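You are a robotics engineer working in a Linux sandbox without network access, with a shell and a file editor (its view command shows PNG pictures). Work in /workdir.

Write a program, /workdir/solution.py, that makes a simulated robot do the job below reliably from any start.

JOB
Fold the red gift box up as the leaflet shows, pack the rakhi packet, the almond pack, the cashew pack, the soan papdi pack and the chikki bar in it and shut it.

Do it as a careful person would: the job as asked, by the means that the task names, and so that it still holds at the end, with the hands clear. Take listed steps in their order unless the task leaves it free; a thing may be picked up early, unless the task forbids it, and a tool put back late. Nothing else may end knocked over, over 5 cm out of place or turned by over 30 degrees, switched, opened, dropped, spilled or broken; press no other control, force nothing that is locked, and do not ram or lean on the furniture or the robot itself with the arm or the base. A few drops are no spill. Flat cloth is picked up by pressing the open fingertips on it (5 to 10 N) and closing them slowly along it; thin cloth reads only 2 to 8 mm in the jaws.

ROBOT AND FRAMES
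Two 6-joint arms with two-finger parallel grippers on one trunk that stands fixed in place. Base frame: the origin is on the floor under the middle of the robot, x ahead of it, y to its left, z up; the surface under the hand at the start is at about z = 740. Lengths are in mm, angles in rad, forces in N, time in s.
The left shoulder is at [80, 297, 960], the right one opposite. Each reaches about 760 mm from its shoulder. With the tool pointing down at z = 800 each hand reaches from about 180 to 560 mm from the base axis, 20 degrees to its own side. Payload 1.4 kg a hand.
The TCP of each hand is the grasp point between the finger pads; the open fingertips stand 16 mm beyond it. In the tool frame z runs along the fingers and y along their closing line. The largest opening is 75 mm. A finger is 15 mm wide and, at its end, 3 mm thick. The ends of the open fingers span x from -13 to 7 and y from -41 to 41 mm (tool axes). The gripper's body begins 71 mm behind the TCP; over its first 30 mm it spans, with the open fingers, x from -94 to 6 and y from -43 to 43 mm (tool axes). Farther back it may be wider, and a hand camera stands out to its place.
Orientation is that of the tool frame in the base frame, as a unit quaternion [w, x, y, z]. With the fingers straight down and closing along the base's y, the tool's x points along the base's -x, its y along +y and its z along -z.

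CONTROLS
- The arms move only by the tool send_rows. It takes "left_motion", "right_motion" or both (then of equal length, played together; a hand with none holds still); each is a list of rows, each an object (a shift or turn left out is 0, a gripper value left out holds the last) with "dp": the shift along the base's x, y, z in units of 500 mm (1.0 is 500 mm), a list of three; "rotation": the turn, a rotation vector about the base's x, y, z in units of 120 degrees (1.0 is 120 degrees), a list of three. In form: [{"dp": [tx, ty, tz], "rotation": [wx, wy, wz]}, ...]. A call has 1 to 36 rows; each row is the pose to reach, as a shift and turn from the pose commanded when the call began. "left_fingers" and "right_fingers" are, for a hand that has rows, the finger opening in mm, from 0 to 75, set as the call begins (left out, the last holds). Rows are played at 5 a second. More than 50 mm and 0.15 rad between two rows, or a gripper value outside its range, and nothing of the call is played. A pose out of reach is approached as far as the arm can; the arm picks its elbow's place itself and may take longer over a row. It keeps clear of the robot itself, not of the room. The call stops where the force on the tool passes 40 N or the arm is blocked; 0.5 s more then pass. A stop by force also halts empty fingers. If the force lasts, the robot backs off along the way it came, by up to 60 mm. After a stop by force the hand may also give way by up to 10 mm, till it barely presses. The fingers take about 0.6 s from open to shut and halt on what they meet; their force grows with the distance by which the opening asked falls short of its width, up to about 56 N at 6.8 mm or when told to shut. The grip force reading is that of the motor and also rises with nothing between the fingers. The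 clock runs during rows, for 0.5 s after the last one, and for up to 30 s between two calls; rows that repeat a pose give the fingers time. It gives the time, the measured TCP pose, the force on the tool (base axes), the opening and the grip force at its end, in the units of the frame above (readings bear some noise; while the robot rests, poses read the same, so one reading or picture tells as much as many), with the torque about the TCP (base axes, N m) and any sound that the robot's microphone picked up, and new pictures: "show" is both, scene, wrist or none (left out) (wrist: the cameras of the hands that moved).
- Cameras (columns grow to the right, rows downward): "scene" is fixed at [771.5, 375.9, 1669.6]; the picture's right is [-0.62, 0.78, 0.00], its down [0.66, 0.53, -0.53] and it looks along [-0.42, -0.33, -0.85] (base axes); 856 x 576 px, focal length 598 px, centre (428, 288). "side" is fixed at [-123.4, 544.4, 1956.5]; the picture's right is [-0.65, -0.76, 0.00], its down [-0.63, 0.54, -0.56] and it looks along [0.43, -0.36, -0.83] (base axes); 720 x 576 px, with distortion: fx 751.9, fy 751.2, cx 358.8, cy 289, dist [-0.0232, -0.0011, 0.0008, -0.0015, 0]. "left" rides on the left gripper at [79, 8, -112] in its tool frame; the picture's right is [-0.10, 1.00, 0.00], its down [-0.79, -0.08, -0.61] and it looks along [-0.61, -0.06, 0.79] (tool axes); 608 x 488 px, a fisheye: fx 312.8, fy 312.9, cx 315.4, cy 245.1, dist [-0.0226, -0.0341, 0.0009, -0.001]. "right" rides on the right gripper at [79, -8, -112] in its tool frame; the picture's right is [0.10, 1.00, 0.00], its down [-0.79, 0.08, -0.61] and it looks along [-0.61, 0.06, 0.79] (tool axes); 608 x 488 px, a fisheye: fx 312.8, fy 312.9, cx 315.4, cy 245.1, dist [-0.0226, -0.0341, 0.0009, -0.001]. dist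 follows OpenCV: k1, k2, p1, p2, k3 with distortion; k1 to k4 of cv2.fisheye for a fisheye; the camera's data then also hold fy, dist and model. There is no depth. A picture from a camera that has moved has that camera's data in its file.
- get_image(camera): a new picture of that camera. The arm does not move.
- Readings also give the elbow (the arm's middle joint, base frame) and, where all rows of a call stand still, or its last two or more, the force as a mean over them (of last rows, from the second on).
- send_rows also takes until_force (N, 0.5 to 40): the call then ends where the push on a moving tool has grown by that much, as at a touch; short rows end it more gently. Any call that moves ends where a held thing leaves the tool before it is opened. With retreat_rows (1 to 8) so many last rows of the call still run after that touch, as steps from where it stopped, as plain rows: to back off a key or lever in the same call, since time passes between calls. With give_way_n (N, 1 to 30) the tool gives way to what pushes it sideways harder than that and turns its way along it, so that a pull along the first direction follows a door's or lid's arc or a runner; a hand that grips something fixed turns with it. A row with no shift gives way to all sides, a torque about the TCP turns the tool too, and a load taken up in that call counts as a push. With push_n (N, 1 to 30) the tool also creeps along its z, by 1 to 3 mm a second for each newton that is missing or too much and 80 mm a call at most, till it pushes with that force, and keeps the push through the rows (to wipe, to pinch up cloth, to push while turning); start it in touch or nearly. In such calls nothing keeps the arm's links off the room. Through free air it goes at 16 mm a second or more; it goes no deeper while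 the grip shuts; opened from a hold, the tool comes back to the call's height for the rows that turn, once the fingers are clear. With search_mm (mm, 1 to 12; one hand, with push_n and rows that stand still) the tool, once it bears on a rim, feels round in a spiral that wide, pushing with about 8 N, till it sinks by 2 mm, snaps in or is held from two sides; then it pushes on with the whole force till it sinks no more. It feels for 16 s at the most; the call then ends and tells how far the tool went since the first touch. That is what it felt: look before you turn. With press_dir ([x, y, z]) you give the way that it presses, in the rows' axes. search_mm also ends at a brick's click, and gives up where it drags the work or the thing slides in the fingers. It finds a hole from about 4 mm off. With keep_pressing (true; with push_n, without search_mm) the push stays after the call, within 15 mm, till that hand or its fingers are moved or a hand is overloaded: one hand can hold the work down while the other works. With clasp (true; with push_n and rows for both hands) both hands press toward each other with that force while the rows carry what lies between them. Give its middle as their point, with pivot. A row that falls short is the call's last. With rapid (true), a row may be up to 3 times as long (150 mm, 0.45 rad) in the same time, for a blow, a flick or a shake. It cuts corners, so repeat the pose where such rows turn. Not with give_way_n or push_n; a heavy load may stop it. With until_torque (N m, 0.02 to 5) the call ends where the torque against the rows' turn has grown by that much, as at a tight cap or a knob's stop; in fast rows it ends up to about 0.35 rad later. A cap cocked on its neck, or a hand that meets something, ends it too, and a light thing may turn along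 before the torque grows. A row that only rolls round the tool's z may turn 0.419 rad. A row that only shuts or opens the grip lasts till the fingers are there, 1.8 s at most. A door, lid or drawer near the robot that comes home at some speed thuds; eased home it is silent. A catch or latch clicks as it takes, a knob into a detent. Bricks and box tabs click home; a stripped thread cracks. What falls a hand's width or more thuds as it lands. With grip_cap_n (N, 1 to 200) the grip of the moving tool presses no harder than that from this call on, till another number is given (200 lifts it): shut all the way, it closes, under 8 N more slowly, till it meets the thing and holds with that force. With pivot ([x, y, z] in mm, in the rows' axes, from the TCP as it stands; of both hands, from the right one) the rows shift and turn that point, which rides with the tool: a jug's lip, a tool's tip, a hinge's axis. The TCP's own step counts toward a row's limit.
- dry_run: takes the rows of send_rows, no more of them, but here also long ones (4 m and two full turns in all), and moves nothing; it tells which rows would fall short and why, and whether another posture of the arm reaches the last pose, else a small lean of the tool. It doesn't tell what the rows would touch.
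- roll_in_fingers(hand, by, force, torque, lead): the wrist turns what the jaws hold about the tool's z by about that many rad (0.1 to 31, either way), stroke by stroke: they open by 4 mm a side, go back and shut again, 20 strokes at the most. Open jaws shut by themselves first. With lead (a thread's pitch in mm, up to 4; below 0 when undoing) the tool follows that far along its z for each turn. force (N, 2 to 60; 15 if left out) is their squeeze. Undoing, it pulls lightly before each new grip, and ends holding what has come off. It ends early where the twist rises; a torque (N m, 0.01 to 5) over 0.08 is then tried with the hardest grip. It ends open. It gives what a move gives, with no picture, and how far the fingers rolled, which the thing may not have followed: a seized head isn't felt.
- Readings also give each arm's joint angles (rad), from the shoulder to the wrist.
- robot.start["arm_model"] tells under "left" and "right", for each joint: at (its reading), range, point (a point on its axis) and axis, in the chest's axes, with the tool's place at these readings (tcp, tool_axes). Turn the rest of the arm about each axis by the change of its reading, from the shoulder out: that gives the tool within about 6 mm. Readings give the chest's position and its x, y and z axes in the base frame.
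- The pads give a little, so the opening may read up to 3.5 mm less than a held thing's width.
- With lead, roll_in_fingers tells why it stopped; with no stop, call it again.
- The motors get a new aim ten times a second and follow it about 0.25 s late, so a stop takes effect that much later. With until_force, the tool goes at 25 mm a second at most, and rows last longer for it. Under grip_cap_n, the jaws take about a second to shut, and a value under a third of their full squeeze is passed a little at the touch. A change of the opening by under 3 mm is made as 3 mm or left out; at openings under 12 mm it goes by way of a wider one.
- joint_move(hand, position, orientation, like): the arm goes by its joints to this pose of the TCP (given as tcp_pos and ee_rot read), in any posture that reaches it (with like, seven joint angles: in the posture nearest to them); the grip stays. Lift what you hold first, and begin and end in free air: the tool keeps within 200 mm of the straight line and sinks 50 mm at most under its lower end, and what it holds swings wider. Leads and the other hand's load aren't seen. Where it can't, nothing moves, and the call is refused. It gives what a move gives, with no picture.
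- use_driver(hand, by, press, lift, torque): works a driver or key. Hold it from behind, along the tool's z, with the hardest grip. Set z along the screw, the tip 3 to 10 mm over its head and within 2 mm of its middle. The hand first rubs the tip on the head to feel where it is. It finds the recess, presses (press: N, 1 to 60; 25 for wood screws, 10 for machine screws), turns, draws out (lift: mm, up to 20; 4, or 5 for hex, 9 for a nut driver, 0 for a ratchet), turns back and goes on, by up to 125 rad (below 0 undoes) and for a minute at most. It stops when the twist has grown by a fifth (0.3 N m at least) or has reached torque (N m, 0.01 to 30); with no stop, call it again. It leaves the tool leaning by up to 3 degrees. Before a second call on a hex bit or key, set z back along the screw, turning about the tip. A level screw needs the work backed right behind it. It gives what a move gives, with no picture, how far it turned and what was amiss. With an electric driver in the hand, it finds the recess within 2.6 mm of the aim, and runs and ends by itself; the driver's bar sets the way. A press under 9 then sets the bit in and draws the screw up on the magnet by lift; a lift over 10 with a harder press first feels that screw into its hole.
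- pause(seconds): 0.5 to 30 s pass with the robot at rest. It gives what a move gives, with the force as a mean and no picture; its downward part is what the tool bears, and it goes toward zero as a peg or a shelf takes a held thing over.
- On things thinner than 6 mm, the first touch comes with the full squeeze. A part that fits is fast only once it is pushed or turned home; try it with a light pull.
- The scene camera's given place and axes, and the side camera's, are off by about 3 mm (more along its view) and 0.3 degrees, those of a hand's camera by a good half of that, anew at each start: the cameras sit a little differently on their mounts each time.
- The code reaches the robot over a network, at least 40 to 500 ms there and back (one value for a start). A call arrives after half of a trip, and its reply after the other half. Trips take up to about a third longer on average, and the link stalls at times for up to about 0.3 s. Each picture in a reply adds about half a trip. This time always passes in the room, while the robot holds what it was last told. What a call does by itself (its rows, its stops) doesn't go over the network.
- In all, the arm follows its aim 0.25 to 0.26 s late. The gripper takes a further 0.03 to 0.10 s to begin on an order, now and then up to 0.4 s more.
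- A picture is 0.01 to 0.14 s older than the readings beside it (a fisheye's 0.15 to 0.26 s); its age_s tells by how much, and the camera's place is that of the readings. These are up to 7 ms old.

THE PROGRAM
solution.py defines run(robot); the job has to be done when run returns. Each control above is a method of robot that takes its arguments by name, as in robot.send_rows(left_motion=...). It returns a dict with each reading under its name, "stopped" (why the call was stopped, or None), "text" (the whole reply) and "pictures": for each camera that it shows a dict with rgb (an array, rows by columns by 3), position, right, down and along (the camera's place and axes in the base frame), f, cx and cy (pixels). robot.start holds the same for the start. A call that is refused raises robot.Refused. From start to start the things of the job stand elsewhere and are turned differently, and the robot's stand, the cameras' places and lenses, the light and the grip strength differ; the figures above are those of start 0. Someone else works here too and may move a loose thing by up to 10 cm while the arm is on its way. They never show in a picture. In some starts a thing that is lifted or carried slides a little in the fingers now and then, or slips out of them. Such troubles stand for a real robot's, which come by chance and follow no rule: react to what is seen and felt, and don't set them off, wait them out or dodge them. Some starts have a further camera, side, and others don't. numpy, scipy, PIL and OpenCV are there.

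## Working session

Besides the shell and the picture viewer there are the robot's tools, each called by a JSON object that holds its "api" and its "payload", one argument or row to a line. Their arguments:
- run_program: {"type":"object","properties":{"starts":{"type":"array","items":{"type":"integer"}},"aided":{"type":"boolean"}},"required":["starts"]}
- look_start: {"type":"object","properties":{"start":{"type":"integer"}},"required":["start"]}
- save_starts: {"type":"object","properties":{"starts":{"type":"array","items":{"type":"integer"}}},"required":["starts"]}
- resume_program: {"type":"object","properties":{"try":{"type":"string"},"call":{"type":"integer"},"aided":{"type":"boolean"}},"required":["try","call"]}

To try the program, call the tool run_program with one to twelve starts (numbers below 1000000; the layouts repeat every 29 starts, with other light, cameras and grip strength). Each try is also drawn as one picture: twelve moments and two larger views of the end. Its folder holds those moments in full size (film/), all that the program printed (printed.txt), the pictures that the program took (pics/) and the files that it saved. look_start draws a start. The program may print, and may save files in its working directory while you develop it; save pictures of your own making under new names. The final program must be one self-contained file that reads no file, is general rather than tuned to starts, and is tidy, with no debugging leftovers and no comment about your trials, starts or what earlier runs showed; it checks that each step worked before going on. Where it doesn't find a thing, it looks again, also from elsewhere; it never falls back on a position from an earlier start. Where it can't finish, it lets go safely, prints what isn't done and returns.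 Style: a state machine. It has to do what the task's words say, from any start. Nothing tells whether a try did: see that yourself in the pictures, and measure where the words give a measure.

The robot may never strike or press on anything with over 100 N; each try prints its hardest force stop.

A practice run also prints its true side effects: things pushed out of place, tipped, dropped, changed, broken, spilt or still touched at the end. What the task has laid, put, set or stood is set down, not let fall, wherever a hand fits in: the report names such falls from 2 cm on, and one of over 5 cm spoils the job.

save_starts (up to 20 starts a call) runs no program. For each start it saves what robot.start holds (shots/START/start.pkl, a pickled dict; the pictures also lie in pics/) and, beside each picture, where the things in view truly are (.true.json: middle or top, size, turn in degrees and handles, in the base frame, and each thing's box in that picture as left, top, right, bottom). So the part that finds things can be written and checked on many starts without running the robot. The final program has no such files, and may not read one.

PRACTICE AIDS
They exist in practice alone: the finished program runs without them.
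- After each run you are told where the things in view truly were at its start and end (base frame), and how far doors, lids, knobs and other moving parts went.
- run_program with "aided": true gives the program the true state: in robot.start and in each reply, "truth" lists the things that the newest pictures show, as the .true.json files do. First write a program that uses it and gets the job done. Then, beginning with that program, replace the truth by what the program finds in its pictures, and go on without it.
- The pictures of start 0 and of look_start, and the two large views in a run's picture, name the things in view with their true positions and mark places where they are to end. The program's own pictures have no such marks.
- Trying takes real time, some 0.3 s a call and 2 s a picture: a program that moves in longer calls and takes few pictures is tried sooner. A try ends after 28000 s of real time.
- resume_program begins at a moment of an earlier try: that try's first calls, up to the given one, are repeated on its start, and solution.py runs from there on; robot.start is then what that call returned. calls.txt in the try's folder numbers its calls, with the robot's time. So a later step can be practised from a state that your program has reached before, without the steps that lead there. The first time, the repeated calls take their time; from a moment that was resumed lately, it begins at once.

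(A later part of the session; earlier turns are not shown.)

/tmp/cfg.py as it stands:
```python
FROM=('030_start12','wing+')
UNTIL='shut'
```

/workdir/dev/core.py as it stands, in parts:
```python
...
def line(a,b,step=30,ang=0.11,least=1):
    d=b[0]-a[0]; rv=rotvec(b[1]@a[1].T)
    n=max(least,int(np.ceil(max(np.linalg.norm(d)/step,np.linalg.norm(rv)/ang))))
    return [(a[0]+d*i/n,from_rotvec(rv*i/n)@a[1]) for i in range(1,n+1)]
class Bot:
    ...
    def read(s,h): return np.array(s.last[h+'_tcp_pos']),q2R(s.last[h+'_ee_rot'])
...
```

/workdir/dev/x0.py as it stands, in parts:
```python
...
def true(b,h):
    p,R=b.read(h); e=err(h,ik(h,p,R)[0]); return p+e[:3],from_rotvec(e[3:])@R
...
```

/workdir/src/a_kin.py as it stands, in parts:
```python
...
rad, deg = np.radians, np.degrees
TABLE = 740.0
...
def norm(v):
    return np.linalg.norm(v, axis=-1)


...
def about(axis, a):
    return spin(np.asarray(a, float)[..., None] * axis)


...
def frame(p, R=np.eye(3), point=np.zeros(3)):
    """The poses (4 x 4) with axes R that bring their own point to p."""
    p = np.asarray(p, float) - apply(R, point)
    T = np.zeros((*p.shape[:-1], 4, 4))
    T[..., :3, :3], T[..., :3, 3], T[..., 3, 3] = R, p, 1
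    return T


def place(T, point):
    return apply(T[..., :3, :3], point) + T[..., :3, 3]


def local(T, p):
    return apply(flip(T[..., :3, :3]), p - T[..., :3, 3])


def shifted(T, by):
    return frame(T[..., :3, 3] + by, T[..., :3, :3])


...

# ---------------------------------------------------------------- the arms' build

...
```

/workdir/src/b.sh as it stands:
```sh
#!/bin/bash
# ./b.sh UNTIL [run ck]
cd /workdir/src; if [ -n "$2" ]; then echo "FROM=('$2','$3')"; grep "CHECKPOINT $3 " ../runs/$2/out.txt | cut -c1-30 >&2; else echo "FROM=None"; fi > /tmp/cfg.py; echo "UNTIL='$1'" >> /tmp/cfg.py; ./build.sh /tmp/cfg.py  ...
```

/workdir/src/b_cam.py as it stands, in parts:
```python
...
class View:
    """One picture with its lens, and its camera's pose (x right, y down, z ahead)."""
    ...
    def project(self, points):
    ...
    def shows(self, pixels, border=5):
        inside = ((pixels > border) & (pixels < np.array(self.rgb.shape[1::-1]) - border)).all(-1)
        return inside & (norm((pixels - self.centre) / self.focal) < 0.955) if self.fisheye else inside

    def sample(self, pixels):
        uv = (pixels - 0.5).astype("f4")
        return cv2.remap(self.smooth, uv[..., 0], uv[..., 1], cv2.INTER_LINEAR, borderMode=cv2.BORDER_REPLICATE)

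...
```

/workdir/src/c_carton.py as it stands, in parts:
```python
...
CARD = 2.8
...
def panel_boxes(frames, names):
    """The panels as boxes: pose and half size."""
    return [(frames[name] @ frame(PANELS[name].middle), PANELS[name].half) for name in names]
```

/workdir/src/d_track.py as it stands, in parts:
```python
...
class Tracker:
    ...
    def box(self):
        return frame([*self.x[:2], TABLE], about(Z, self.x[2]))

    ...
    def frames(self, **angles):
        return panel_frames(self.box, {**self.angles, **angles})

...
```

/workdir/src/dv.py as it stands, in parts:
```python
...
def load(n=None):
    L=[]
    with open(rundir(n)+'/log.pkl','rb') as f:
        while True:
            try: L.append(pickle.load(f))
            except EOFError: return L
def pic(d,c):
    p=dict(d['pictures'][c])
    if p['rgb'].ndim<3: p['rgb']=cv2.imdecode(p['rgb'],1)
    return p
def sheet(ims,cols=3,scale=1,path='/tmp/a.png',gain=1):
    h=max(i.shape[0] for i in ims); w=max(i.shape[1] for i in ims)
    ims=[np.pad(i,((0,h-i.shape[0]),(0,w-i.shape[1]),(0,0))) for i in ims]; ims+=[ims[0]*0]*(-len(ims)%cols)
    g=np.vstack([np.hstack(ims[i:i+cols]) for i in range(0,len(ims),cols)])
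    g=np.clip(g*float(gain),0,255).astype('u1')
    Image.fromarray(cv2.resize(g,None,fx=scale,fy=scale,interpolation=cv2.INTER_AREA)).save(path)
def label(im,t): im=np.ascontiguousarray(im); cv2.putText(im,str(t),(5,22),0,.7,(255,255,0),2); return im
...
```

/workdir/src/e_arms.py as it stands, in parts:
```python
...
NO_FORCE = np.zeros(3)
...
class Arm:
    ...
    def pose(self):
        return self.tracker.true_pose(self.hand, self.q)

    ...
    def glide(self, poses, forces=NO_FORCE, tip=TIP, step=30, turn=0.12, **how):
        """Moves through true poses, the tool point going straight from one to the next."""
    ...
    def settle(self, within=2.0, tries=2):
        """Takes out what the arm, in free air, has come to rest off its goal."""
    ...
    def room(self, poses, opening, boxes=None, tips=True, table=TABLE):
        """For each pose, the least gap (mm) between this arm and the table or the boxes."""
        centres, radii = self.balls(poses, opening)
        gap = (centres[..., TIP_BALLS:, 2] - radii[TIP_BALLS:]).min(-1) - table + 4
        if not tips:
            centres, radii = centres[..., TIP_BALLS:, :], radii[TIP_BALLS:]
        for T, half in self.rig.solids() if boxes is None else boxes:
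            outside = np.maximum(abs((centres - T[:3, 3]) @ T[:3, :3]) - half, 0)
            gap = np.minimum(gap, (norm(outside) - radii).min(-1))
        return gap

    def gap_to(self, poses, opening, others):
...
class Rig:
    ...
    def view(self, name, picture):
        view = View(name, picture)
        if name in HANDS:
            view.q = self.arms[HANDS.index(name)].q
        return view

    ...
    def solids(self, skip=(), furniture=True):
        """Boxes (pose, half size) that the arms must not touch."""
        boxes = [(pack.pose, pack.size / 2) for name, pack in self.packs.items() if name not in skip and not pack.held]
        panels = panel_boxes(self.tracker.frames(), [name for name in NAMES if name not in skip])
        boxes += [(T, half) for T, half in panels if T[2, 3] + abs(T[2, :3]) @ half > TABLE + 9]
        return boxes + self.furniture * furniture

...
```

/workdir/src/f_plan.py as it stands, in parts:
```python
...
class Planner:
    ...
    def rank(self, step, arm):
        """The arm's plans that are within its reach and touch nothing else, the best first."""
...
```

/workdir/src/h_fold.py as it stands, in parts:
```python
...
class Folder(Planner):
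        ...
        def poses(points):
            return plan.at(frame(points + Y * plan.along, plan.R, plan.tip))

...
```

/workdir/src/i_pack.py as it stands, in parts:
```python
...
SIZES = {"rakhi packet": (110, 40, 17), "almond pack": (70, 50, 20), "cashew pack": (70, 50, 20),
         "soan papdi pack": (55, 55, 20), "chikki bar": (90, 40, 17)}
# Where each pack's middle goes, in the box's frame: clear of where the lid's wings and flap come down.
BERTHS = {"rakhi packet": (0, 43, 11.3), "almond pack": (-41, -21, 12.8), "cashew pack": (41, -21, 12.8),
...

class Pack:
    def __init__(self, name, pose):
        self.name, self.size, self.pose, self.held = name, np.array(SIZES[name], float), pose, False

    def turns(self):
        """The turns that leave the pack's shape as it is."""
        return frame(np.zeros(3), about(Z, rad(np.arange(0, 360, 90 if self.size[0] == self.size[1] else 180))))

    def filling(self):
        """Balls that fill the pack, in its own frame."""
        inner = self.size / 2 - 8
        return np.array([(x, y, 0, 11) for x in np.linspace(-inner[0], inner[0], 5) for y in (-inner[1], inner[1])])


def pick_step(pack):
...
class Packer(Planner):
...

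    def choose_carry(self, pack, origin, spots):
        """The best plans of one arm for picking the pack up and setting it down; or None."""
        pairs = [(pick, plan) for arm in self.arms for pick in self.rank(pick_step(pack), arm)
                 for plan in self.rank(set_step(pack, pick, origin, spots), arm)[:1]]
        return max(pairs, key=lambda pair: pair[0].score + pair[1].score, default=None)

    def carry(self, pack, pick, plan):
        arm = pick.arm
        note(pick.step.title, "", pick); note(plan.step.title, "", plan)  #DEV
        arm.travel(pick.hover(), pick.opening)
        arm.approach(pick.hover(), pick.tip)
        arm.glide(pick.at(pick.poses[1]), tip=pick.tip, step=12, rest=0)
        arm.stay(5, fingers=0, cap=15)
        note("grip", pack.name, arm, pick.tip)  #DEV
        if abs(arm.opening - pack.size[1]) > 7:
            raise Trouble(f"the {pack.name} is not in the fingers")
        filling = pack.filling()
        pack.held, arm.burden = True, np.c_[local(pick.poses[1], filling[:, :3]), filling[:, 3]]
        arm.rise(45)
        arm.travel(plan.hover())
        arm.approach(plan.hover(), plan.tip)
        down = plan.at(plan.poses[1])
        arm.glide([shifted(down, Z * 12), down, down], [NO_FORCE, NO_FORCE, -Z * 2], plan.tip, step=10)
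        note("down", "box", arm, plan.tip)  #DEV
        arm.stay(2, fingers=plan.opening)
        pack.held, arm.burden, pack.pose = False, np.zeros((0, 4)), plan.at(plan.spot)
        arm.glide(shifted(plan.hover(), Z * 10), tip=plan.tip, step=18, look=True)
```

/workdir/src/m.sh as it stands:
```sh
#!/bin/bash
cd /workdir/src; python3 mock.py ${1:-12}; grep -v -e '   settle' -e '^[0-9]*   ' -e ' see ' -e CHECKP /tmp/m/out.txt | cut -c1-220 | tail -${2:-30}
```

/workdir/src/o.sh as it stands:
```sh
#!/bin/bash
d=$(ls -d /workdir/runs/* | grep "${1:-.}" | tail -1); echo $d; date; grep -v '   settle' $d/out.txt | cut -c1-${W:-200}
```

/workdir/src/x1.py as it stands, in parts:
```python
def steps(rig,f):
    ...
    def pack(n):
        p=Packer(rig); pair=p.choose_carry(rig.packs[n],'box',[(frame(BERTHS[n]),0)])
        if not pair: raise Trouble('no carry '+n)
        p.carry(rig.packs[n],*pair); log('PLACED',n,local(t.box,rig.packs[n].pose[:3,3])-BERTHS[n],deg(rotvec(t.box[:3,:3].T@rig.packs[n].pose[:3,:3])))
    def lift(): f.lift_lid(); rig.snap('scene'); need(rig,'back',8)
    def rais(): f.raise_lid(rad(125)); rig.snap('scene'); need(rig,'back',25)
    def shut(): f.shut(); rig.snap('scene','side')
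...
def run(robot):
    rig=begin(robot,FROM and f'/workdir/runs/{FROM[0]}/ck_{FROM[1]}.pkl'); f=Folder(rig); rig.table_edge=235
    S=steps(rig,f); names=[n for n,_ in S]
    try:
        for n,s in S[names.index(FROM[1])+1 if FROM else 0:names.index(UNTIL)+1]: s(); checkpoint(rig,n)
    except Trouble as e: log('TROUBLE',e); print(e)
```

View /tmp/a.png

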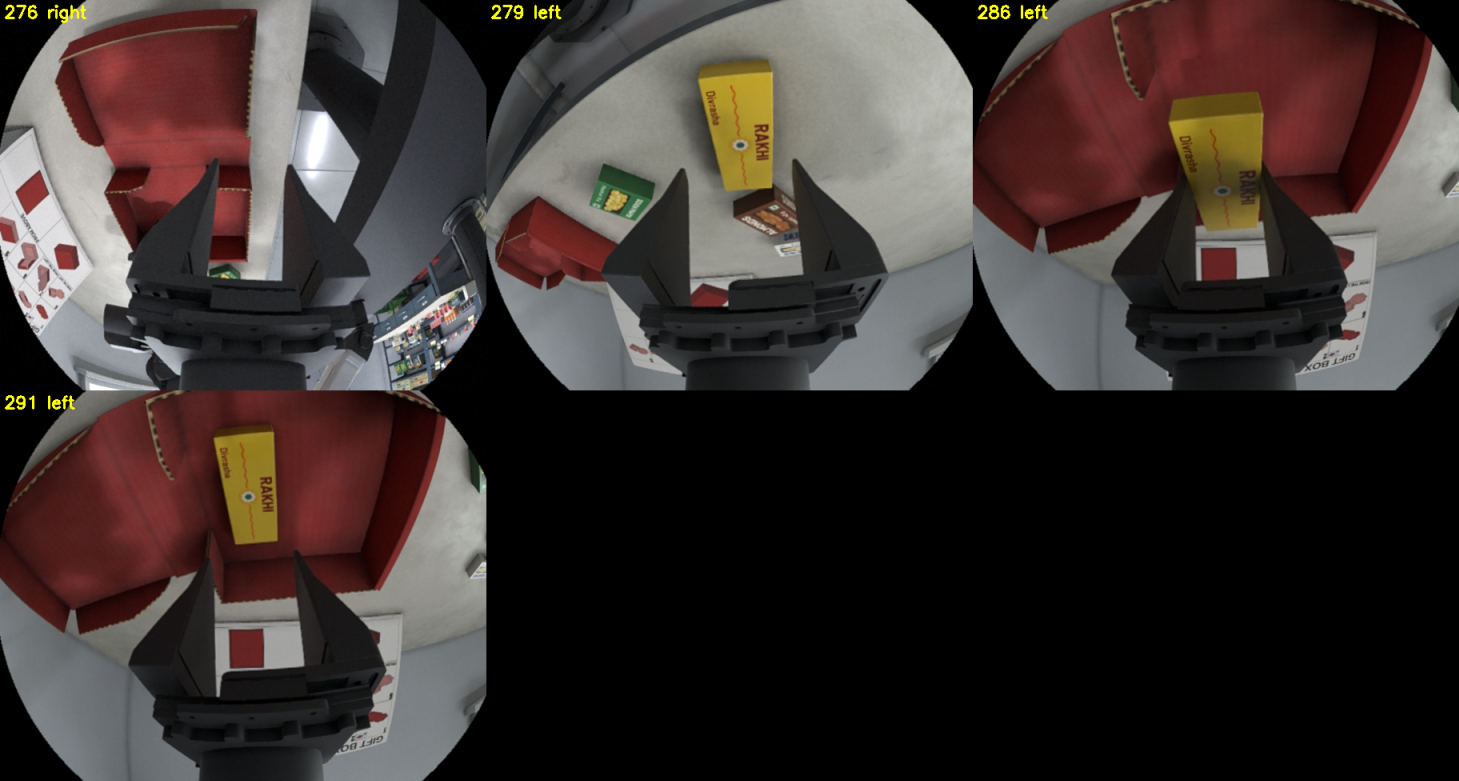

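```bash
cd /workdir/src; python3 - <<'E'
s=open('i_pack.py').read()
a=s.index('# Where each'); b=s.index('class Pack:')
s=s[:a]+'''# Where each pack's middle goes in the box's frame, or how far off the middle of the pack that it goes on.
BERTHS = {"rakhi packet": (0, 46, None), "almond pack": (-41, -22, None), "cashew pack": (41, -22, None),
          "soan papdi pack": (3, 2, "almond pack"), "chikki bar": (0, 0, "rakhi packet")}
HOLD = np.array([(-86, -58), (86, 76)])  # the part of the floor where the lid's wings and flap do not come down


'''+s[b:]
s=s.replace('''    def filling(self):''','''    def footprint(self):
        return np.array(list(product(np.linspace(-0.5, 0.5, 7), np.linspace(-0.5, 0.5, 4), [0]))) * self.size

    def filling(self):''')
s=s.replace('''    def choose_carry(''','''    def clearance(self, pack, poses):
        """For each pose of the pack, the gap to the other packs."""
        points, gap = place(poses[:, None], pack.footprint()), np.full(len(poses), np.inf)
        for other in self.rig.packs.values():
            if other is not pack:
                gap = np.minimum(gap, norm(np.maximum(abs(local(other.pose, points)) - other.size / 2, 0)).min(1))
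        return gap

    def berths(self, pack):
        """Free spots (pose, cost) for the pack in the box."""
        x, y, under = BERTHS[pack.name]
        middle = np.array([x, y, CARD + pack.size[2] / 2])
        if under:
            middle += local(self.tracker.box, self.rig.packs[under].pose[:3, 3]) * (1, 1, 0) + Z * SIZES[under][2]
        offsets = np.array(list(product(range(-9, 10, 3), range(-9, 10, 3), [0])))
        spots = frame(middle + offsets)
        beyond = np.maximum(HOLD[0] - spots[:, :2, 3], spots[:, :2, 3] - HOLD[1]) + pack.size[:2] / 2
        gap = self.clearance(pack, self.tracker.box @ spots)
        costs = norm(offsets) / 25 + np.maximum(beyond + 3, 0).sum(1) / 6 + np.maximum(9 - gap, 0) / 5
        return [(spots[i], costs[i]) for i in np.argsort(costs)[:25] if gap[i] > 2]

    def choose_carry(''')
s=s.replace('''        arm.glide([shifted(down, Z * 12), down, down], [NO_FORCE, NO_FORCE, -Z * 2], plan.tip, step=10)
''','''        arm.glide(shifted(down, Z * 22), tip=plan.tip, step=14)
        arm.settle(1.5)
        arm.glide([down, down], [NO_FORCE, -Z * 2], plan.tip, step=8)
''')
open('i_pack.py','w').write(s)
s=open('x1.py').read()
s=s.replace("[(frame(BERTHS[n]),0)])","p.berths(rig.packs[n]))").replace("local(t.box,rig.packs[n].pose[:3,3])-BERTHS[n]","local(t.box,rig.packs[n].pose[:3,3]),pair[1].spot[:3,3]")
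open('x1.py','w').write(s)
E
./b.sh shut 031_start12 rakhi; ./m.sh
```

```text
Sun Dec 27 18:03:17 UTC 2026
cpu 1.5258119106292725
291 t=639 PICK UP THE ALMOND PACK  left score 1.72 at [ -36. -349.   20.] z [0.17, 0.05, -0.98] x [-0.9, -0.3, -0.2] 
291 t=639 SET DOWN THE ALMOND PACK  left score 1.27 at [-38. -28.  23.] z [0.17, 0.0, -0.98] x [-1.0, -0.0, -0.2] 
302 PLACED almond pack [-41.  -28.   12.8] [-41.  -28.   12.8] [0. 0. 0.]
302 t=658 PICK UP THE CASHEW PACK  left score 1.72 at [-137. -362.   20.] z [0.01, 0.17, -0.98] x [-0.1, -1.0, -0.2] 
302 t=658 SET DOWN THE CASHEW PACK  left score 1.26 at [ 44. -28.  23.] z [0.17, 0.0, -0.98] x [-1.0, -0.0, -0.2] 
313 PLACED cashew pack [ 41.  -28.   12.8] [ 41.  -28.   12.8] [0. 0. 0.]
313 t=678 PICK UP THE SOAN PAPDI PACK  left score 1.94 at [  62. -225.   20.] z [0.0, 0.0, -1.0] x [-0.9, -0.5, 0.0] 
313 t=678 SET DOWN THE SOAN PAPDI PACK  left score 1.42 at [-36. -26.  42.] z [0.0, 0.0, -1.0] x [-1.0, -0.0, 0.0] 
324 PLACED soan papdi pack [-38.  -26.   32.8] [-38.  -26.   32.8] [ 0.  0. 90.]
324 t=695 PICK UP THE CHIKKI BAR  right score 1.74 at [-39. 462.  20.] z [0.07, 0.16, -0.98] x [-0.4, -0.9, -0.2] 
324 t=695 SET DOWN THE CHIKKI BAR  right score 1.21 at [ 7. 38. 40.] z [0.17, 0.0, -0.98] x [-1.0, -0.0, -0.2] 
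336 PLACED chikki bar [ 3.2 37.6 28.3] [ 3.2 37.6 28.3] [0. 0. 0.]
336 t=717 SHUT THE LID  right score 1.86 at [ -0. 319.  40.] z [-0.0, 0.64, -0.77] x [-1.0, -0.0, 0.0] | left score 1.94 at [  -0. -101.   64.] z [0.0, -0.5, -0.87] x [-1.0, -0.0, 0.0] gap 41291 CHECKPOINT rakhi front=90 
```

{"api": "resume_program", "payload": {
  "try": "031_start12",
  "call": 291,
  "aided": true
}}

```text
start 12: the program ran to its end; ended at 732 s after 56 calls; force stops 1, the hardest at 42 N; side effects: none; picture: runs/032_start12/film.png
truly, at the start (base frame, mm): red gift box middle [408.0, 62.0, 742.0], turned -170.0 degrees; rakhi packet middle [321.0, 450.0, 748.0], turned -17.0 degrees; red gift box inside top [408.0, 61.0, 743.0], turned -170.0 degrees; almond pack middle [437.0, 437.0, 750.0], turned -163.0 degrees; cashew pack middle [535.0, 453.0, 750.0], turned -93.0 degrees; soan papdi pack middle [339.0, 312.0, 750.0], turned -61.0 degrees; chikki bar middle [442.0, -360.0, 748.0], turned -114.0 degrees; red gift box inner wall middle [377.0, 232.0, 742.0], turned to 0.0 degrees (shut 90.0, open 0.0); red gift box right lid wing middle [333.0, -180.0, 742.0], turned to 0.0 degrees (shut 90.0, open 0.0); red gift box lid flap middle [466.0, -257.0, 742.0], turned to -0.0 degrees (shut 90.0, open 0.0); red gift box wall top middle [382.0, 203.0, 742.0], turned to -0.0 degrees (shut 90.0, open 0.0); red gift box front wall middle [387.0, 174.0, 742.0], turned to -0.0 degrees (shut 90.0, open 0.0); red gift box right front ear middle [262.0, 150.0, 742.0], turned to -0.0 degrees (shut 90.0, open 0.0); red gift box lid middle [448.0, -155.0, 741.0], turned to 0.1 degrees (shut 90.0, open 0.0); red gift box left front ear middle [513.0, 196.0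, 742.0], turned to -0.0 degrees (shut 90.0, open 0.0); red gift box right back ear middle [302.0, -72.0, 742.0], turned to -0.0 degrees (shut 90.0, open 0.0)
truly, at the end (base frame, mm): red gift box middle [398.0, 89.0, 741.0], turned -179.0 degrees; rakhi packet middle [397.0, 49.0, 751.0], turned 0.0 degrees; red gift box inside top [398.0, 88.0, 743.0], turned -179.0 degrees; almond pack middle [440.0, 117.0, 753.0], turned -179.0 degrees; cashew pack middle [353.0, 118.0, 753.0], turned -180.0 degrees; soan papdi pack middle [435.0, 118.0, 773.0], turned -89.0 degrees; chikki bar middle [443.0, -372.0, 748.0], turned -115.0 degrees; red gift box wall top middle [397.0, 173.0, 794.0], turned to 91.5 degrees (shut 90.0, open 0.0); red gift box inner wall middle [397.0, 169.0, 768.0], turned to 87.8 degrees (shut 90.0, open 0.0); red gift box front wall middle [397.0, 176.0, 768.0], turned to 89.5 degrees (shut 90.0, open 0.0); red gift box left side middle [500.0, 90.0, 768.0], turned to 89.3 degrees (shut 90.0, open 0.0); red gift box left back ear middle [471.0, 6.0, 768.0], turned to 89.1 degrees (shut 90.0, open 0.0); red gift box right front ear middle [325.0, 172.0, 768.0], turned to 89.6 degrees (shut 90.0, open 0.0); red gift box lid flap middle [401.0, -200.0, 813.0], turned to 95.0 degrees (shut 90.0, open 0.0); red gift box right side middle [296.0, 88.0, 768.0], turned to 89.4 degrees (shut 90.0, open 0.0); red gift box right back ear middle [326.0, 3.0, 768.0], turned to 85.8 degrees (shut 90.0, open 0.0)
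truly, parts that move: red gift box inner wall turns from 90 (shut) to 0 (open) degrees: 0 at the start, 0 to 99.4 on the way, 87.8 at the end; red gift box right lid wing turns from 90 (shut) to 0 (open) degrees: 0 at the start, 0 to 95.3 on the way, 95 at the end; red gift box lid flap turns from 90 (shut) to 0 (open) degrees: -0 at the start, -0 to 172 on the way, 95 at the end; red gift box wall top turns from 90 (shut) to 0 (open) degrees: -0 at the start, -0 to 91.5 on the way, 91.5 at the end; red gift box front wall turns from 90 (shut) to 0 (open) degrees: -0 at the start, -0 to 89.6 on the way, 89.5 at the end; red gift box right front ear turns from 90 (shut) to 0 (open) degrees: -0 at the start, -0 to 89.6 on the way, 89.6 at the end; red gift box lid turns from 90 (shut) to 0 (open) degrees: 0.1 at the start, -1.5 to 7.9 on the way, -1.5 at the end; red gift box left front ear turns from 90 (shut) to 0 (open) degrees: -0 at the start, -0 to 89.6 on the way, 89.6 at the end
the chikki bar is not in the fingers
```

```bash
cd /workdir/src; ./o.sh | cut -c1-200 | tail -70
```

```text
/workdir/runs/032_start12
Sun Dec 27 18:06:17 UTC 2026
291 t=639 PICK UP THE ALMOND PACK  left score 1.72 at [ -36. -349.   20.] z [0.17, 0.05, -0.98] x [-0.9, -0.3, -0.2] 
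291 t=639 SET DOWN THE ALMOND PACK  left score 1.27 at [-38. -28.  23.] z [0.17, 0.0, -0.98] x [-1.0, -0.0, -0.2] 
293 see left 0.0 0 [ 2.  -2.4] -0.7 
297   grip [ 5.  -1.3 -6.5] aim [ 6.5  0.  -6.5] w 49.5 g 14.0 F [1. 1. 0.]  [398.0, 89.0] -179.0
300 see left 0.82 80 [ 1.9 -2.2] -0.7 
305   down [-34.8 -27.    4. ] aim [-34.5 -28.    6.3] w 49.5 g 14.0 F [ 1. -0.  1.]  [398.0, 89.0] -179.0
307 see left 0.89 95 [ 2.  -2.3] -0.7 
307 PLACED almond pack [-40.1 -30.1  13. ] [-41.  -28.   12.8] [0.  0.  0.7]
307 CHECKPOINT almond front=90 top=91 inner=88 back=14 flap=94 side+=89 fore+=90 aft+=87 wing+=96 side-=89 fore-=90 aft-=90 wing-=94 | truth front=90 top=92 inner=88 side+=89 fore+=90 wing+=95 side-=8
307 t=666 PICK UP THE CASHEW PACK  left score 1.72 at [-136. -362.   20.] z [0.01, 0.17, -0.98] x [-0.1, -1.0, -0.2] 
307 t=666 SET DOWN THE CASHEW PACK  left score 1.27 at [ 44. -28.  23.] z [0.17, 0.0, -0.98] x [-1.0, -0.0, -0.2] 
309 see left 0.0 0 [ 2.  -2.3] -0.7 
313   grip [ 6.1 -1.6 -9.5] aim [ 6.5  0.  -6.5] w 49.8 g 16.1 F [0. 1. 3.]  [398.0, 89.0] -179.0
316 see left 0.85 186 [ 1.7 -2.3] -0.7 
322   down [ 49.4 -30.    2.4] aim [ 47.5 -28.    6.3] w 49.8 g 15.7 F [-1.  1.  2.]  [398.0, 89.0] -179.0
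324 see left 0.87 191 [ 1.6 -2.2] -0.7 
324 PLACED cashew pack [ 46.5 -31.4  13. ] [ 41.  -28.   12.8] [ 0.   0.  -0.3]
324 CHECKPOINT cashew front=90 top=91 inner=87 back=14 flap=94 side+=89 fore+=90 aft+=87 wing+=95 side-=89 fore-=90 aft-=90 wing-=94 | truth front=90 top=92 inner=88 flap=95 side+=89 fore+=90 aft+=86 
324 t=693 PICK UP THE SOAN PAPDI PACK  left score 1.94 at [  61. -225.   20.] z [0.0, 0.0, -1.0] x [-0.9, -0.5, 0.0] 
324 t=693 SET DOWN THE SOAN PAPDI PACK  left score 1.33 at [-36. -28.  42.] z [0.0, 0.0, -1.0] x [-1.0, -0.0, 0.0] 
326 see left 0.74 39 [ 1.5 -2.1] -0.7 
330   grip [ 0.  -2.1 -7.3] aim [ 0.  -2.5 -6.5] w 54.5 g 17.2 F [-0. -0.  2.]  [398.0, 89.0] -179.0
333 see left 0.85 93 [ 1.4 -2.1] -0.7 
339   down [-36.1 -28.1  25. ] aim [-35.  -28.   26.3] w 54.5 g 17.1 F [-1. -0.  3.]  [398.0, 89.0] -179.0
341 see left 0.92 96 [ 1.5 -2.1] -0.7 
341 PLACED soan papdi pack [-35.7 -30.9  33. ] [-37.5 -28.   32.8] [ 0.   0.  90.7]
341 CHECKPOINT soan front=89 top=91 inner=87 back=14 flap=94 side+=89 fore+=90 aft+=87 wing+=95 side-=89 fore-=90 aft-=90 wing-=94 | truth front=90 top=92 inner=88 side+=89 fore+=90 wing+=95 side-=89 
341 t=719 PICK UP THE CHIKKI BAR  right score 1.74 at [-40. 462.  20.] z [0.07, 0.16, -0.98] x [-0.4, -0.9, -0.2] 
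341 t=719 SET DOWN THE CHIKKI BAR  right score 1.33 at [ 6. 38. 40.] z [0.17, 0.0, -0.98] x [-1.0, -0.0, -0.2] 
343 see right 0.79 91 [ 1.6 -2.3] -0.7 
346 STOP right stopped in row 2 (right hand): the force on the tool passed its limit at 42 N (the readings are from after the stop); the commanded pose is now the measured one
347   grip [-24.3 -17.   50.8] aim [-22.7 -17.1  50.9] w 0.0 g 44.8 F [-3. -3.  1.]  [398.0, 89.0] -179.0
347 TROUBLE the chikki bar is not in the fingers
```

```bash
cd /workdir/src; cat > /tmp/v.py <<'E'
from dv import *
L=load('32_12')
for d in L:
    if d['n']>=341: print(d['n'],d['time_s'],d['right_tcp_pos'],d['right_contact_force'],np.round(d['right_joint angles'],2).tolist(),d['right_elbow'],d['stopped'])
ims=[label(pic(d,c)['rgb'],f"{d['n']} {c}") for d in L for c in d['pictures'] if d['n']>=343]
ims+=[np.array(Image.open(f).convert('RGB')) for f in sorted(glob.glob('/workdir/runs/032_start12/film/*'))[-1:]]
sheet(ims,2,0.9)
E
PYTHONPATH=$PYTHONPATH:. python3 /tmp/v.py; grep -A8 "PICK UP THE CHIKKI" ../runs/032_start12/out.txt | cut -c1-200
```

```text
341 719.2 [308.9, -118.1, 929.2] [0.2, -0.3, 0.0] [0.64, 0.22, 0.0, 1.77, 1.1, 1.39, -0.81] [122.0, -253.8, 1218.0] None
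342 722.2 [444.0, -338.9, 825.3] [-2.1, 21.6, 9.6] [-0.09, 0.56, 0.0, 1.71, 0.8, 1.36, -1.18] [220.0, -314.0, 1183.9] None
343 723.3 [444.1, -339.0, 825.3] [-3.1, 20.6, 9.4] [-0.09, 0.56, 0.0, 1.71, 0.8, 1.36, -1.18] [220.0, -314.0, 1183.9] None
344 724.4 [444.2, -341.3, 823.8] [0.8, 28.1, 14.9] [-0.09, 0.56, 0.0, 1.72, 0.79, 1.37, -1.18] [220.2, -315.0, 1182.9] None
345 725.3 [443.7, -344.0, 820.8] [0.5, 30.8, 17.6] [-0.09, 0.56, 0.0, 1.72, 0.78, 1.38, -1.18] [221.1, -315.0, 1182.9] None
346 726.4 [438.5, -342.1, 818.4] [1.0, 2.8, 1.0] [-0.07, 0.57, 0.0, 1.74, 0.78, 1.42, -1.15] [221.7, -312.1, 1182.1] stopped in row 2 (right hand): the force on the tool passed its limit at 42 N (the readings are from after the stop); the commanded pose is now the measured one
347 732.1 [439.2, -340.8, 818.4] [-1.9, 3.7, 1.4] [-0.07, 0.57, 0.0, 1.73, 0.78, 1.42, -1.16] [222.1, -311.1, 1182.0] None
341 t=719 PICK UP THE CHIKKI BAR  right score 1.74 at [-40. 462.  20.] z [0.07, 0.16, -0.98] x [-0.4, -0.9, -0.2] 
341 t=719 SET DOWN THE CHIKKI BAR  right score 1.33 at [ 6. 38. 40.] z [0.17, 0.0, -0.98] x [-1.0, -0.0, -0.2] 
343 see right 0.79 91 [ 1.6 -2.3] -0.7 
343    settle right [ 3.5 36.8 21.4] [ 5.2 -1.7 -2.7  4.8  0.5  3.9]
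344    settle right [ 3.6 34.4 19.9] [ 5.1 -1.5 -2.6  4.6  0.1  3.8]
346 STOP right stopped in row 2 (right hand): the force on the tool passed its limit at 42 N (the readings are from after the stop); the commanded pose is now the measured one
347   grip [-24.3 -17.   50.8] aim [-22.7 -17.1  50.9] w 0.0 g 44.8 F [-3. -3.  1.]  [398.0, 89.0] -179.0
347 TROUBLE the chikki bar is not in the fingers
```

View /tmp/a.png

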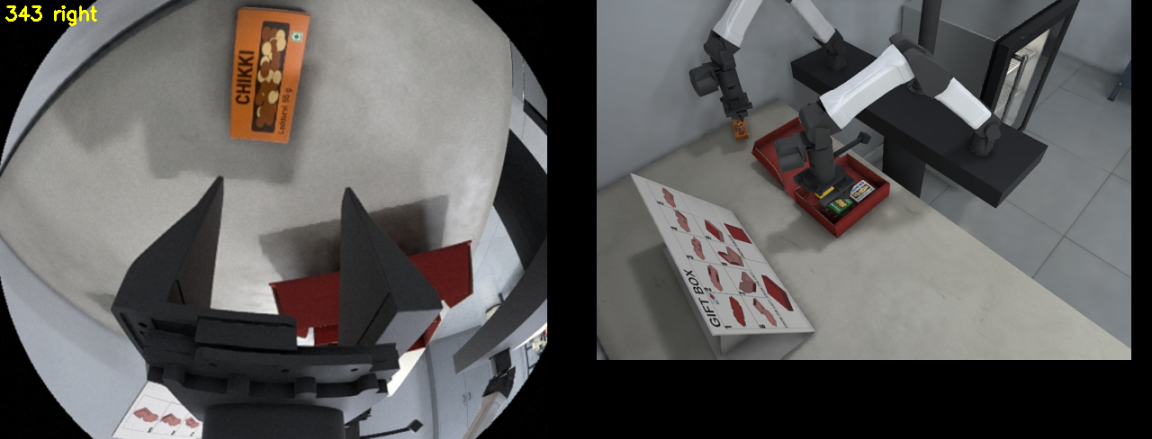

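```bash
cd /workdir/src; cat >> dv.py <<'E'
import json
def shot(n):
    s=pickle.load(open(f'/workdir/shots/{n}/start.pkl','rb')); T={}
    for f in glob.glob(f'/workdir/shots/{n}/pics/*.true.json'): T.update({t['name']:t for t in json.load(open(f))['things']})
    return s,T
def ortho(view,x0=100,x1=900,y0=-750,y1=650,res=2,z=740):
    X_,Y_=np.meshgrid(np.arange(x1,x0,-res),np.arange(y1,y0,-res),indexing='ij'); px=view.project(np.stack([X_,Y_,0*X_+z],-1).astype(float))
    return (view.sample(px)*view.shows(px,1)[...,None]).astype('u1')
E
cat > /tmp/v.py <<'E'
from dv import *
ims=[]
for n in range(int(sys.argv[1]),int(sys.argv[2])):
    s,T=shot(n); im=ortho(View('scene',s['pictures']['scene']),res=3.5,y0=-800,y1=600).copy()
    for y in(-400,-500,-600,-700): cv2.line(im,(int((600-y)/3.5),0),(int((600-y)/3.5),12),(0,255,0),1); cv2.line(im,(int((600-y)/3.5),215),(int((600-y)/3.5),230),(0,255,0),1)
    ims.append(label(im,f"{n} {T['chikki bar']['centre'][1]:.0f}" if 'chikki bar' in T else n))
sheet(ims,4,1)
E
PYTHONPATH=$PYTHONPATH:. python3 /tmp/v.py 0 29
```

```text
(no output)
```

View /tmp/a.png

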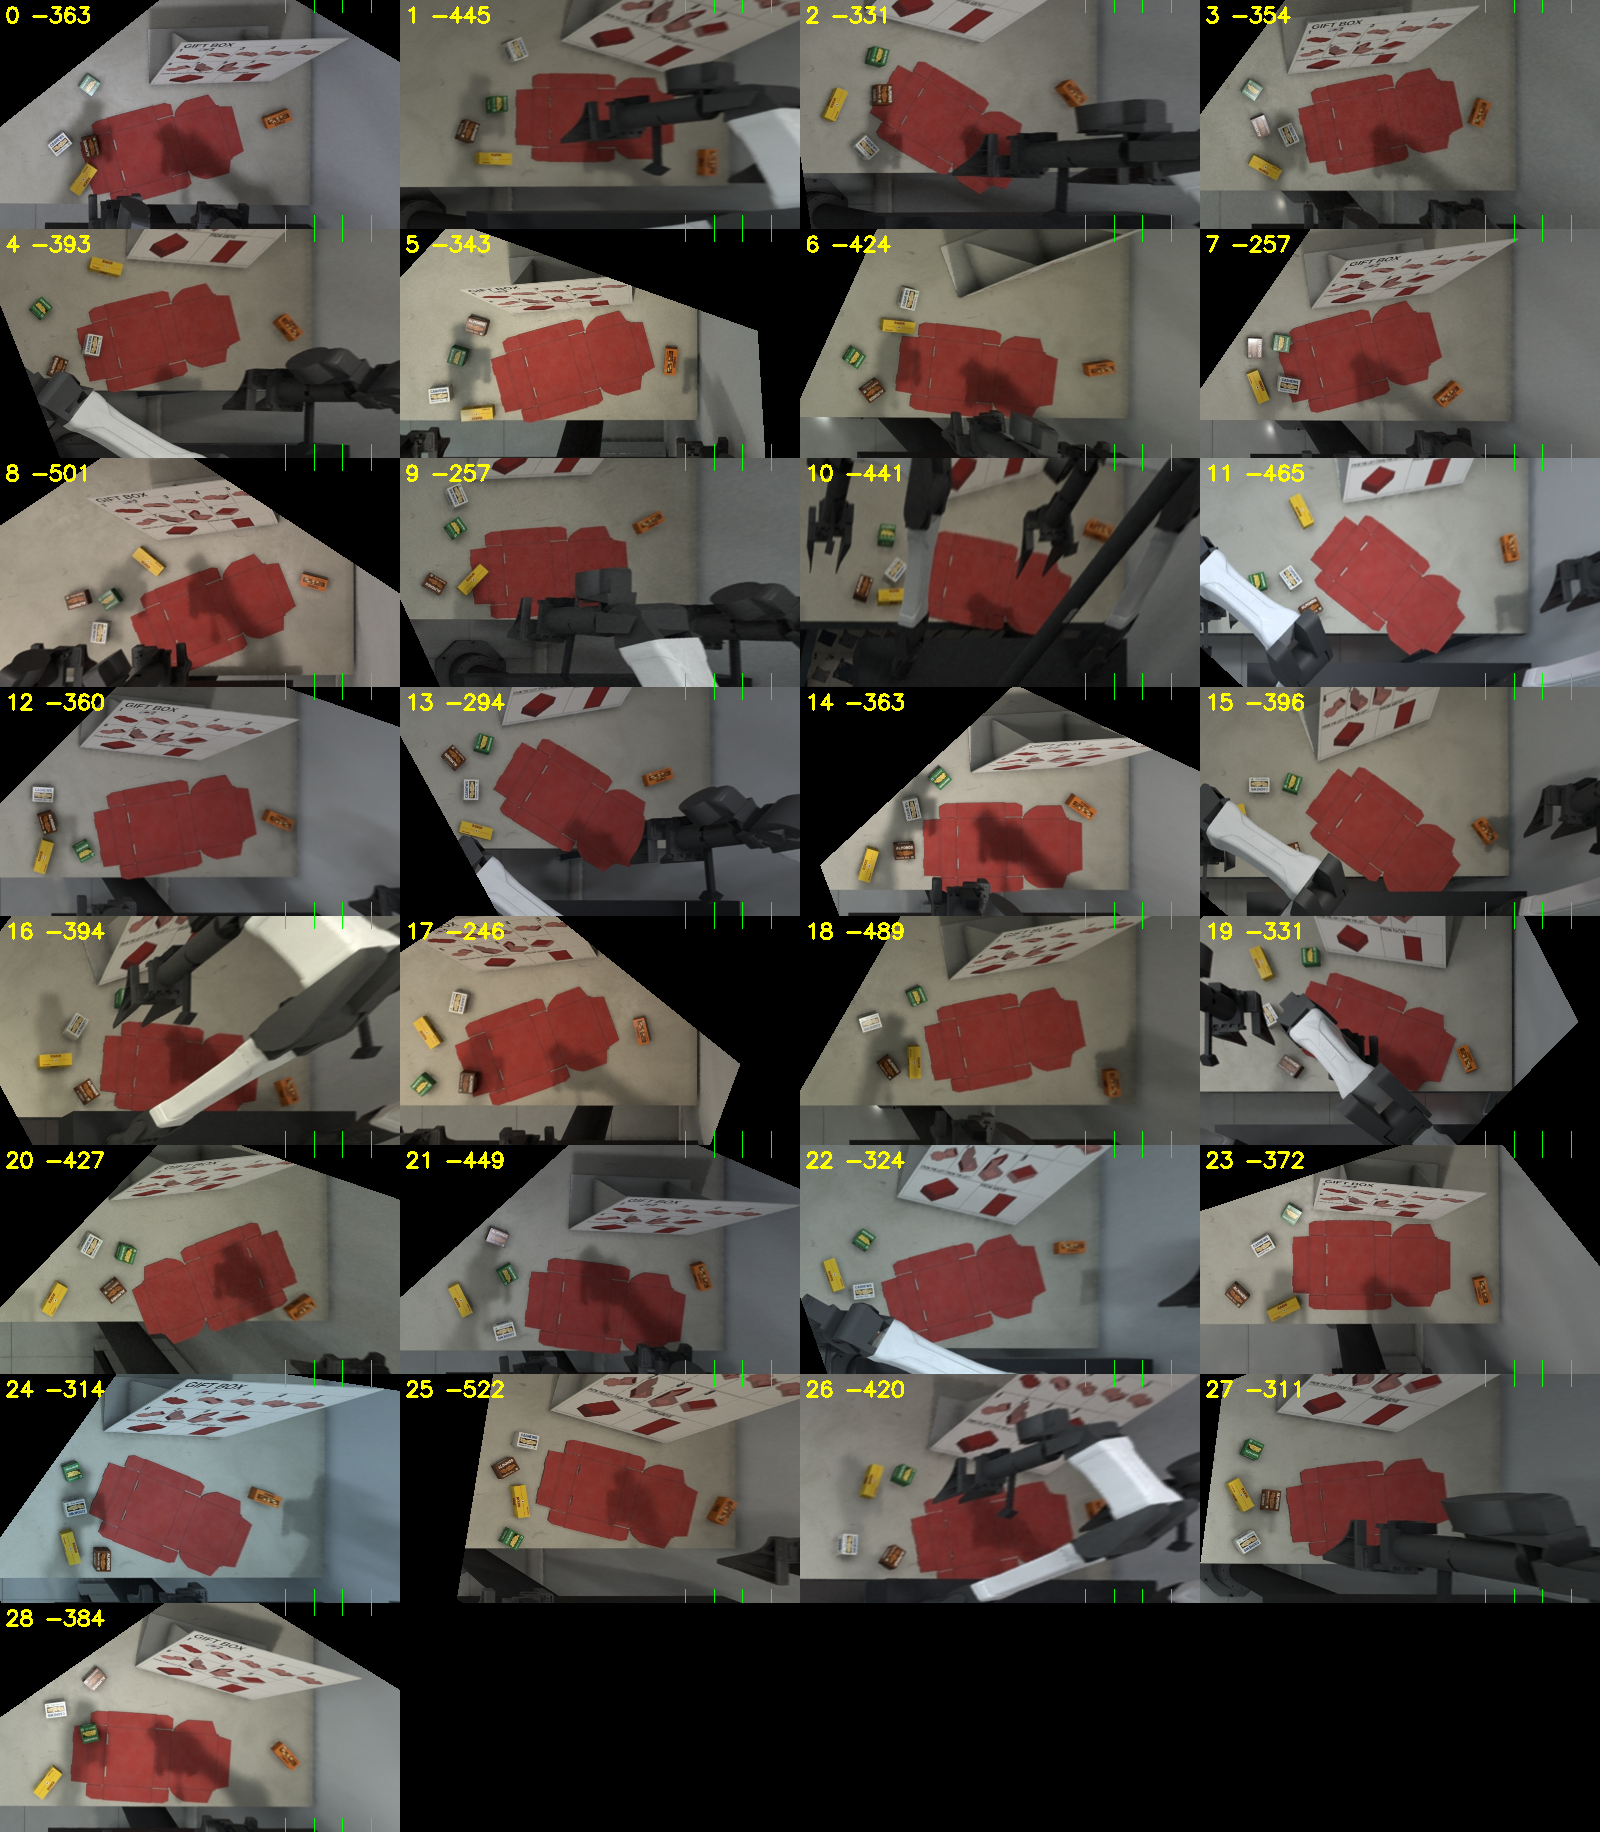

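```bash
cd /workdir/src; python3 - <<'E'
s=open('x1.py').read()
s=s.replace("rig.table_edge=235","rig.table_edge=235; rig.furniture.append((frame([500,-430-200,1000]),np.array([600,200,600])))")
open('x1.py','w').write(s)
E
./b.sh shut 032_start12 soan; ./m.sh
```

```text
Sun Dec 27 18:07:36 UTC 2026
no carry chikki bar
cpu 0.038690805435180664
341 TROUBLE no carry chikki bar341 CHECKPOINT soan front=89 t
```

{"api": "resume_program", "payload": {
  "try": "032_start12",
  "call": 341,
  "aided": true
}}

```text
start 12: the program ran to its end; ended at 720 s after 0 calls; force stops 0; side effects: none; picture: runs/033_start12/film.png
truly, at the start (base frame, mm): red gift box middle [408.0, 62.0, 742.0], turned -170.0 degrees; rakhi packet middle [321.0, 450.0, 748.0], turned -17.0 degrees; red gift box inside top [408.0, 61.0, 743.0], turned -170.0 degrees; almond pack middle [437.0, 437.0, 750.0], turned -163.0 degrees; cashew pack middle [535.0, 453.0, 750.0], turned -93.0 degrees; soan papdi pack middle [339.0, 312.0, 750.0], turned -61.0 degrees; chikki bar middle [442.0, -360.0, 748.0], turned -114.0 degrees; red gift box inner wall middle [377.0, 232.0, 742.0], turned to 0.0 degrees (shut 90.0, open 0.0); red gift box right lid wing middle [333.0, -180.0, 742.0], turned to 0.0 degrees (shut 90.0, open 0.0); red gift box lid flap middle [466.0, -257.0, 742.0], turned to -0.0 degrees (shut 90.0, open 0.0); red gift box wall top middle [382.0, 203.0, 742.0], turned to -0.0 degrees (shut 90.0, open 0.0); red gift box front wall middle [387.0, 174.0, 742.0], turned to -0.0 degrees (shut 90.0, open 0.0); red gift box right front ear middle [262.0, 150.0, 742.0], turned to -0.0 degrees (shut 90.0, open 0.0); red gift box lid middle [448.0, -155.0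, 741.0], turned to 0.1 degrees (shut 90.0, open 0.0); red gift box left front ear middle [513.0, 196.0, 742.0], turned to -0.0 degrees (shut 90.0, open 0.0); red gift box right back ear middle [302.0, -72.0, 742.0], turned to -0.0 degrees (shut 90.0, open 0.0)
truly, at the end (base frame, mm): red gift box middle [398.0, 89.0, 741.0], turned -179.0 degrees; rakhi packet middle [397.0, 49.0, 751.0], turned 0.0 degrees; red gift box inside top [398.0, 88.0, 743.0], turned -179.0 degrees; almond pack middle [440.0, 117.0, 753.0], turned -179.0 degrees; cashew pack middle [358.0, 117.0, 753.0], turned -179.0 degrees; soan papdi pack middle [434.0, 118.0, 773.0], turned -89.0 degrees; chikki bar middle [443.0, -372.0, 748.0], turned -115.0 degrees; red gift box wall top middle [397.0, 173.0, 794.0], turned to 91.5 degrees (shut 90.0, open 0.0); red gift box inner wall middle [397.0, 169.0, 768.0], turned to 87.8 degrees (shut 90.0, open 0.0); red gift box front wall middle [397.0, 176.0, 768.0], turned to 89.5 degrees (shut 90.0, open 0.0); red gift box left side middle [500.0, 90.0, 768.0], turned to 89.3 degrees (shut 90.0, open 0.0); red gift box right lid wing middle [305.0, -128.0, 795.0], turned to 95.0 degrees (shut 90.0, open 0.0); red gift box left back ear middle [471.0, 6.0, 768.0], turned to 89.1 degrees (shut 90.0, open 0.0); red gift box right front ear middle [325.0, 172.0, 768.0], turned to 89.6 degrees (shut 90.0, open 0.0); red gift box right side middle [296.0, 88.0, 768.0], turned to 89.4 degrees (shut 90.0, open 0.0); red gift box lid flap middle [401.0, -200.0, 813.0], turned to 95.0 degrees (shut 90.0, open 0.0)
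truly, parts that move: red gift box inner wall turns from 90 (shut) to 0 (open) degrees: 0 at the start, 0 to 87.8 on the way, 87.8 at the end; red gift box right lid wing turns from 90 (shut) to 0 (open) degrees: 0 at the start, 0 to 95 on the way, 95 at the end; red gift box lid flap turns from 90 (shut) to 0 (open) degrees: -0 at the start, -0 to 95 on the way, 95 at the end; red gift box wall top turns from 90 (shut) to 0 (open) degrees: -0 at the start, -0 to 91.5 on the way, 91.5 at the end; red gift box front wall turns from 90 (shut) to 0 (open) degrees: -0 at the start, -0 to 89.5 on the way, 89.5 at the end; red gift box right front ear turns from 90 (shut) to 0 (open) degrees: -0 at the start, -0 to 89.6 on the way, 89.6 at the end; red gift box lid turns from 90 (shut) to 0 (open) degrees: 0.1 at the start, -1.5 to 0.1 on the way, -1.5 at the end; red gift box left front ear turns from 90 (shut) to 0 (open) degrees: -0 at the start, -0 to -0 on the way, -0 at the end
no carry chikki bar
```

```bash
cd /workdir/src; ./o.sh | cut -c1-200 | tail -70
```

```text
/workdir/runs/033_start12
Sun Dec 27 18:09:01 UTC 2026
341 TROUBLE no carry chikki bar
```

```bash
cd /workdir/src; python3 - <<'E'
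s=open('i_pack.py').read()
s=s.replace('''    def clearance(self, pack, poses):
        """For each pose of the pack, the gap to the other packs."""
        points, gap = place(poses[:, None], pack.footprint()), np.full(len(poses), np.inf)
        for other in self.rig.packs.values():
            if other is not pack:
                gap = np.minimum(gap, norm(np.maximum(abs(local(other.pose, points)) - other.size / 2, 0)).min(1))
        return gap
''','''    def others(self, pack):
        return [(other.pose, other.size / 2) for other in self.rig.packs.values() if other is not pack]
''')
s=s.replace("gap = self.clearance(pack, self.tracker.box @ spots)","gap = pack.gap(self.tracker.box @ spots, self.others(pack))")
s=s.replace('''    def footprint(self):
        return np.array(list(product(np.linspace(-0.5, 0.5, 7), np.linspace(-0.5, 0.5, 4), [0]))) * self.size
''','''    def gap(self, poses, boxes):
        """For each pose of the pack, the least gap to the boxes."""
        footprint = np.array(list(product(np.linspace(-0.5, 0.5, 7), np.linspace(-0.5, 0.5, 4), [0]))) * self.size
        return box_gap(place(poses[..., None, :, :], footprint), 0, boxes)
''')
s=s.replace('''    def choose_carry(''','''    def stands(self, pack, keep_out):
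        """Free spots (pose, cost) for the pack on the table, on its own side of the carton and within easy reach."""
        side, edge = np.sign(pack.pose[1, 3] - self.tracker.box[1, 3]), self.rig.table_edge
        grid = np.array(list(product(range(290, 600, 20), range(280, 580, 20), rad([0, 45, 90, 135]))))
        spots = frame(np.c_[grid[:, :2] * (1, side), np.full(len(grid), TABLE + pack.size[2] / 2)], about(Z, grid[:, 2]))
        beyond_edge = frame([edge - 500, 0, TABLE]), np.array([500, 2000, 100])
        gap = pack.gap(spots, self.others(pack) + self.rig.furniture)
        free = (gap > 14) & (pack.gap(spots, keep_out) > 2) & (pack.gap(spots, [beyond_edge]) > 15)
        costs = norm(spots[:, :3, 3] - pack.pose[:3, 3]) / 400 + norm(grid[:, :2] - (400, 380)) / 300
        costs += np.maximum(36 - gap, 0) / 15 + np.sin(grid[:, 2]) / 4
        return [(spots[i], costs[i]) for i in np.argsort(costs) if free[i]][:60]

    def choose_carry(''')
s=s.replace("for pick in self.rank(pick_step(pack), arm)\n","for pick in self.rank(pick_step(pack), arm)[:10] if spots\n")
open('i_pack.py','w').write(s)
s=open('e_arms.py').read()
s=s.replace('''        for T, half in self.rig.solids() if boxes is None else boxes:
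            outside = np.maximum(abs((centres - T[:3, 3]) @ T[:3, :3]) - half, 0)
            gap = np.minimum(gap, (norm(outside) - radii).min(-1))
        return gap
''','''        return np.minimum(gap, box_gap(centres, radii, self.rig.solids() if boxes is None else boxes))
''')
open('e_arms.py','w').write(s)
s=open('a_kin.py').read()
s=s.replace('''# ---------------------------------------------------------------- the arms' build''','''def box_gap(centres, radii, boxes):
    """The least gap between each set of balls and the boxes (pose, half size)."""
    gap = np.full(centres.shape[:-2], np.inf)
    for T, half in boxes:
        outside = np.maximum(abs((centres - T[:3, 3]) @ T[:3, :3]) - half, 0)
        gap = np.minimum(gap, (norm(outside) - radii).min(-1))
    return gap


# ---------------------------------------------------------------- the arms' build''')
open('a_kin.py','w').write(s)
s=open('x1.py').read()
s=s.replace("        if not pair: raise","""        if not pair:
            p.carry(rig.packs[n],*p.choose_carry(rig.packs[n],'room',p.stands(rig.packs[n],[(T,h+(30,30,200)) for T,h in panel_boxes(t.frames(),['floor','back','lid'])])))
            pair=p.choose_carry(rig.packs[n],'box',p.berths(rig.packs[n]))
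        if not pair: raise""")
open('x1.py','w').write(s)
E
./b.sh shut 032_start12 soan; ./m.sh
```

```text
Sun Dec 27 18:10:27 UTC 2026
cpu 0.9682507514953613
341 t=719 PICK UP THE CHIKKI BAR  right score 1.35 at [-42. 457.  19.] z [-0.22, -0.48, -0.85] x [-0.4, -0.8, 0.5] 
341 t=719 SET DOWN THE CHIKKI BAR  right score 1.37 at [ 69. 447.  20.] z [-0.53, -0.0, -0.85] x [-0.8, -0.0, 0.5] 
352 t=738 PICK UP THE CHIKKI BAR  right score 1.72 at [ 75. 447.  20.] z [0.17, 0.0, -0.98] x [-1.0, -0.0, -0.2] 
352 t=738 SET DOWN THE CHIKKI BAR  right score 1.37 at [ 6. 38. 40.] z [0.17, 0.0, -0.98] x [-1.0, -0.0, -0.2] 
364 PLACED chikki bar [ 2.6 37.9 28.3] [ 2.6 37.9 28.3] [0. 0. 0.]
364 t=759 SHUT THE LID  right score 1.86 at [ -0. 319.  40.] z [-0.0, 0.64, -0.77] x [-1.0, -0.0, 0.0] | left score 1.94 at [  -0. -101.   64.] z [0.0, -0.5, -0.87] x [-1.0, -0.0, 0.0] gap 49341 CHECKPOINT soan front=89 t
```

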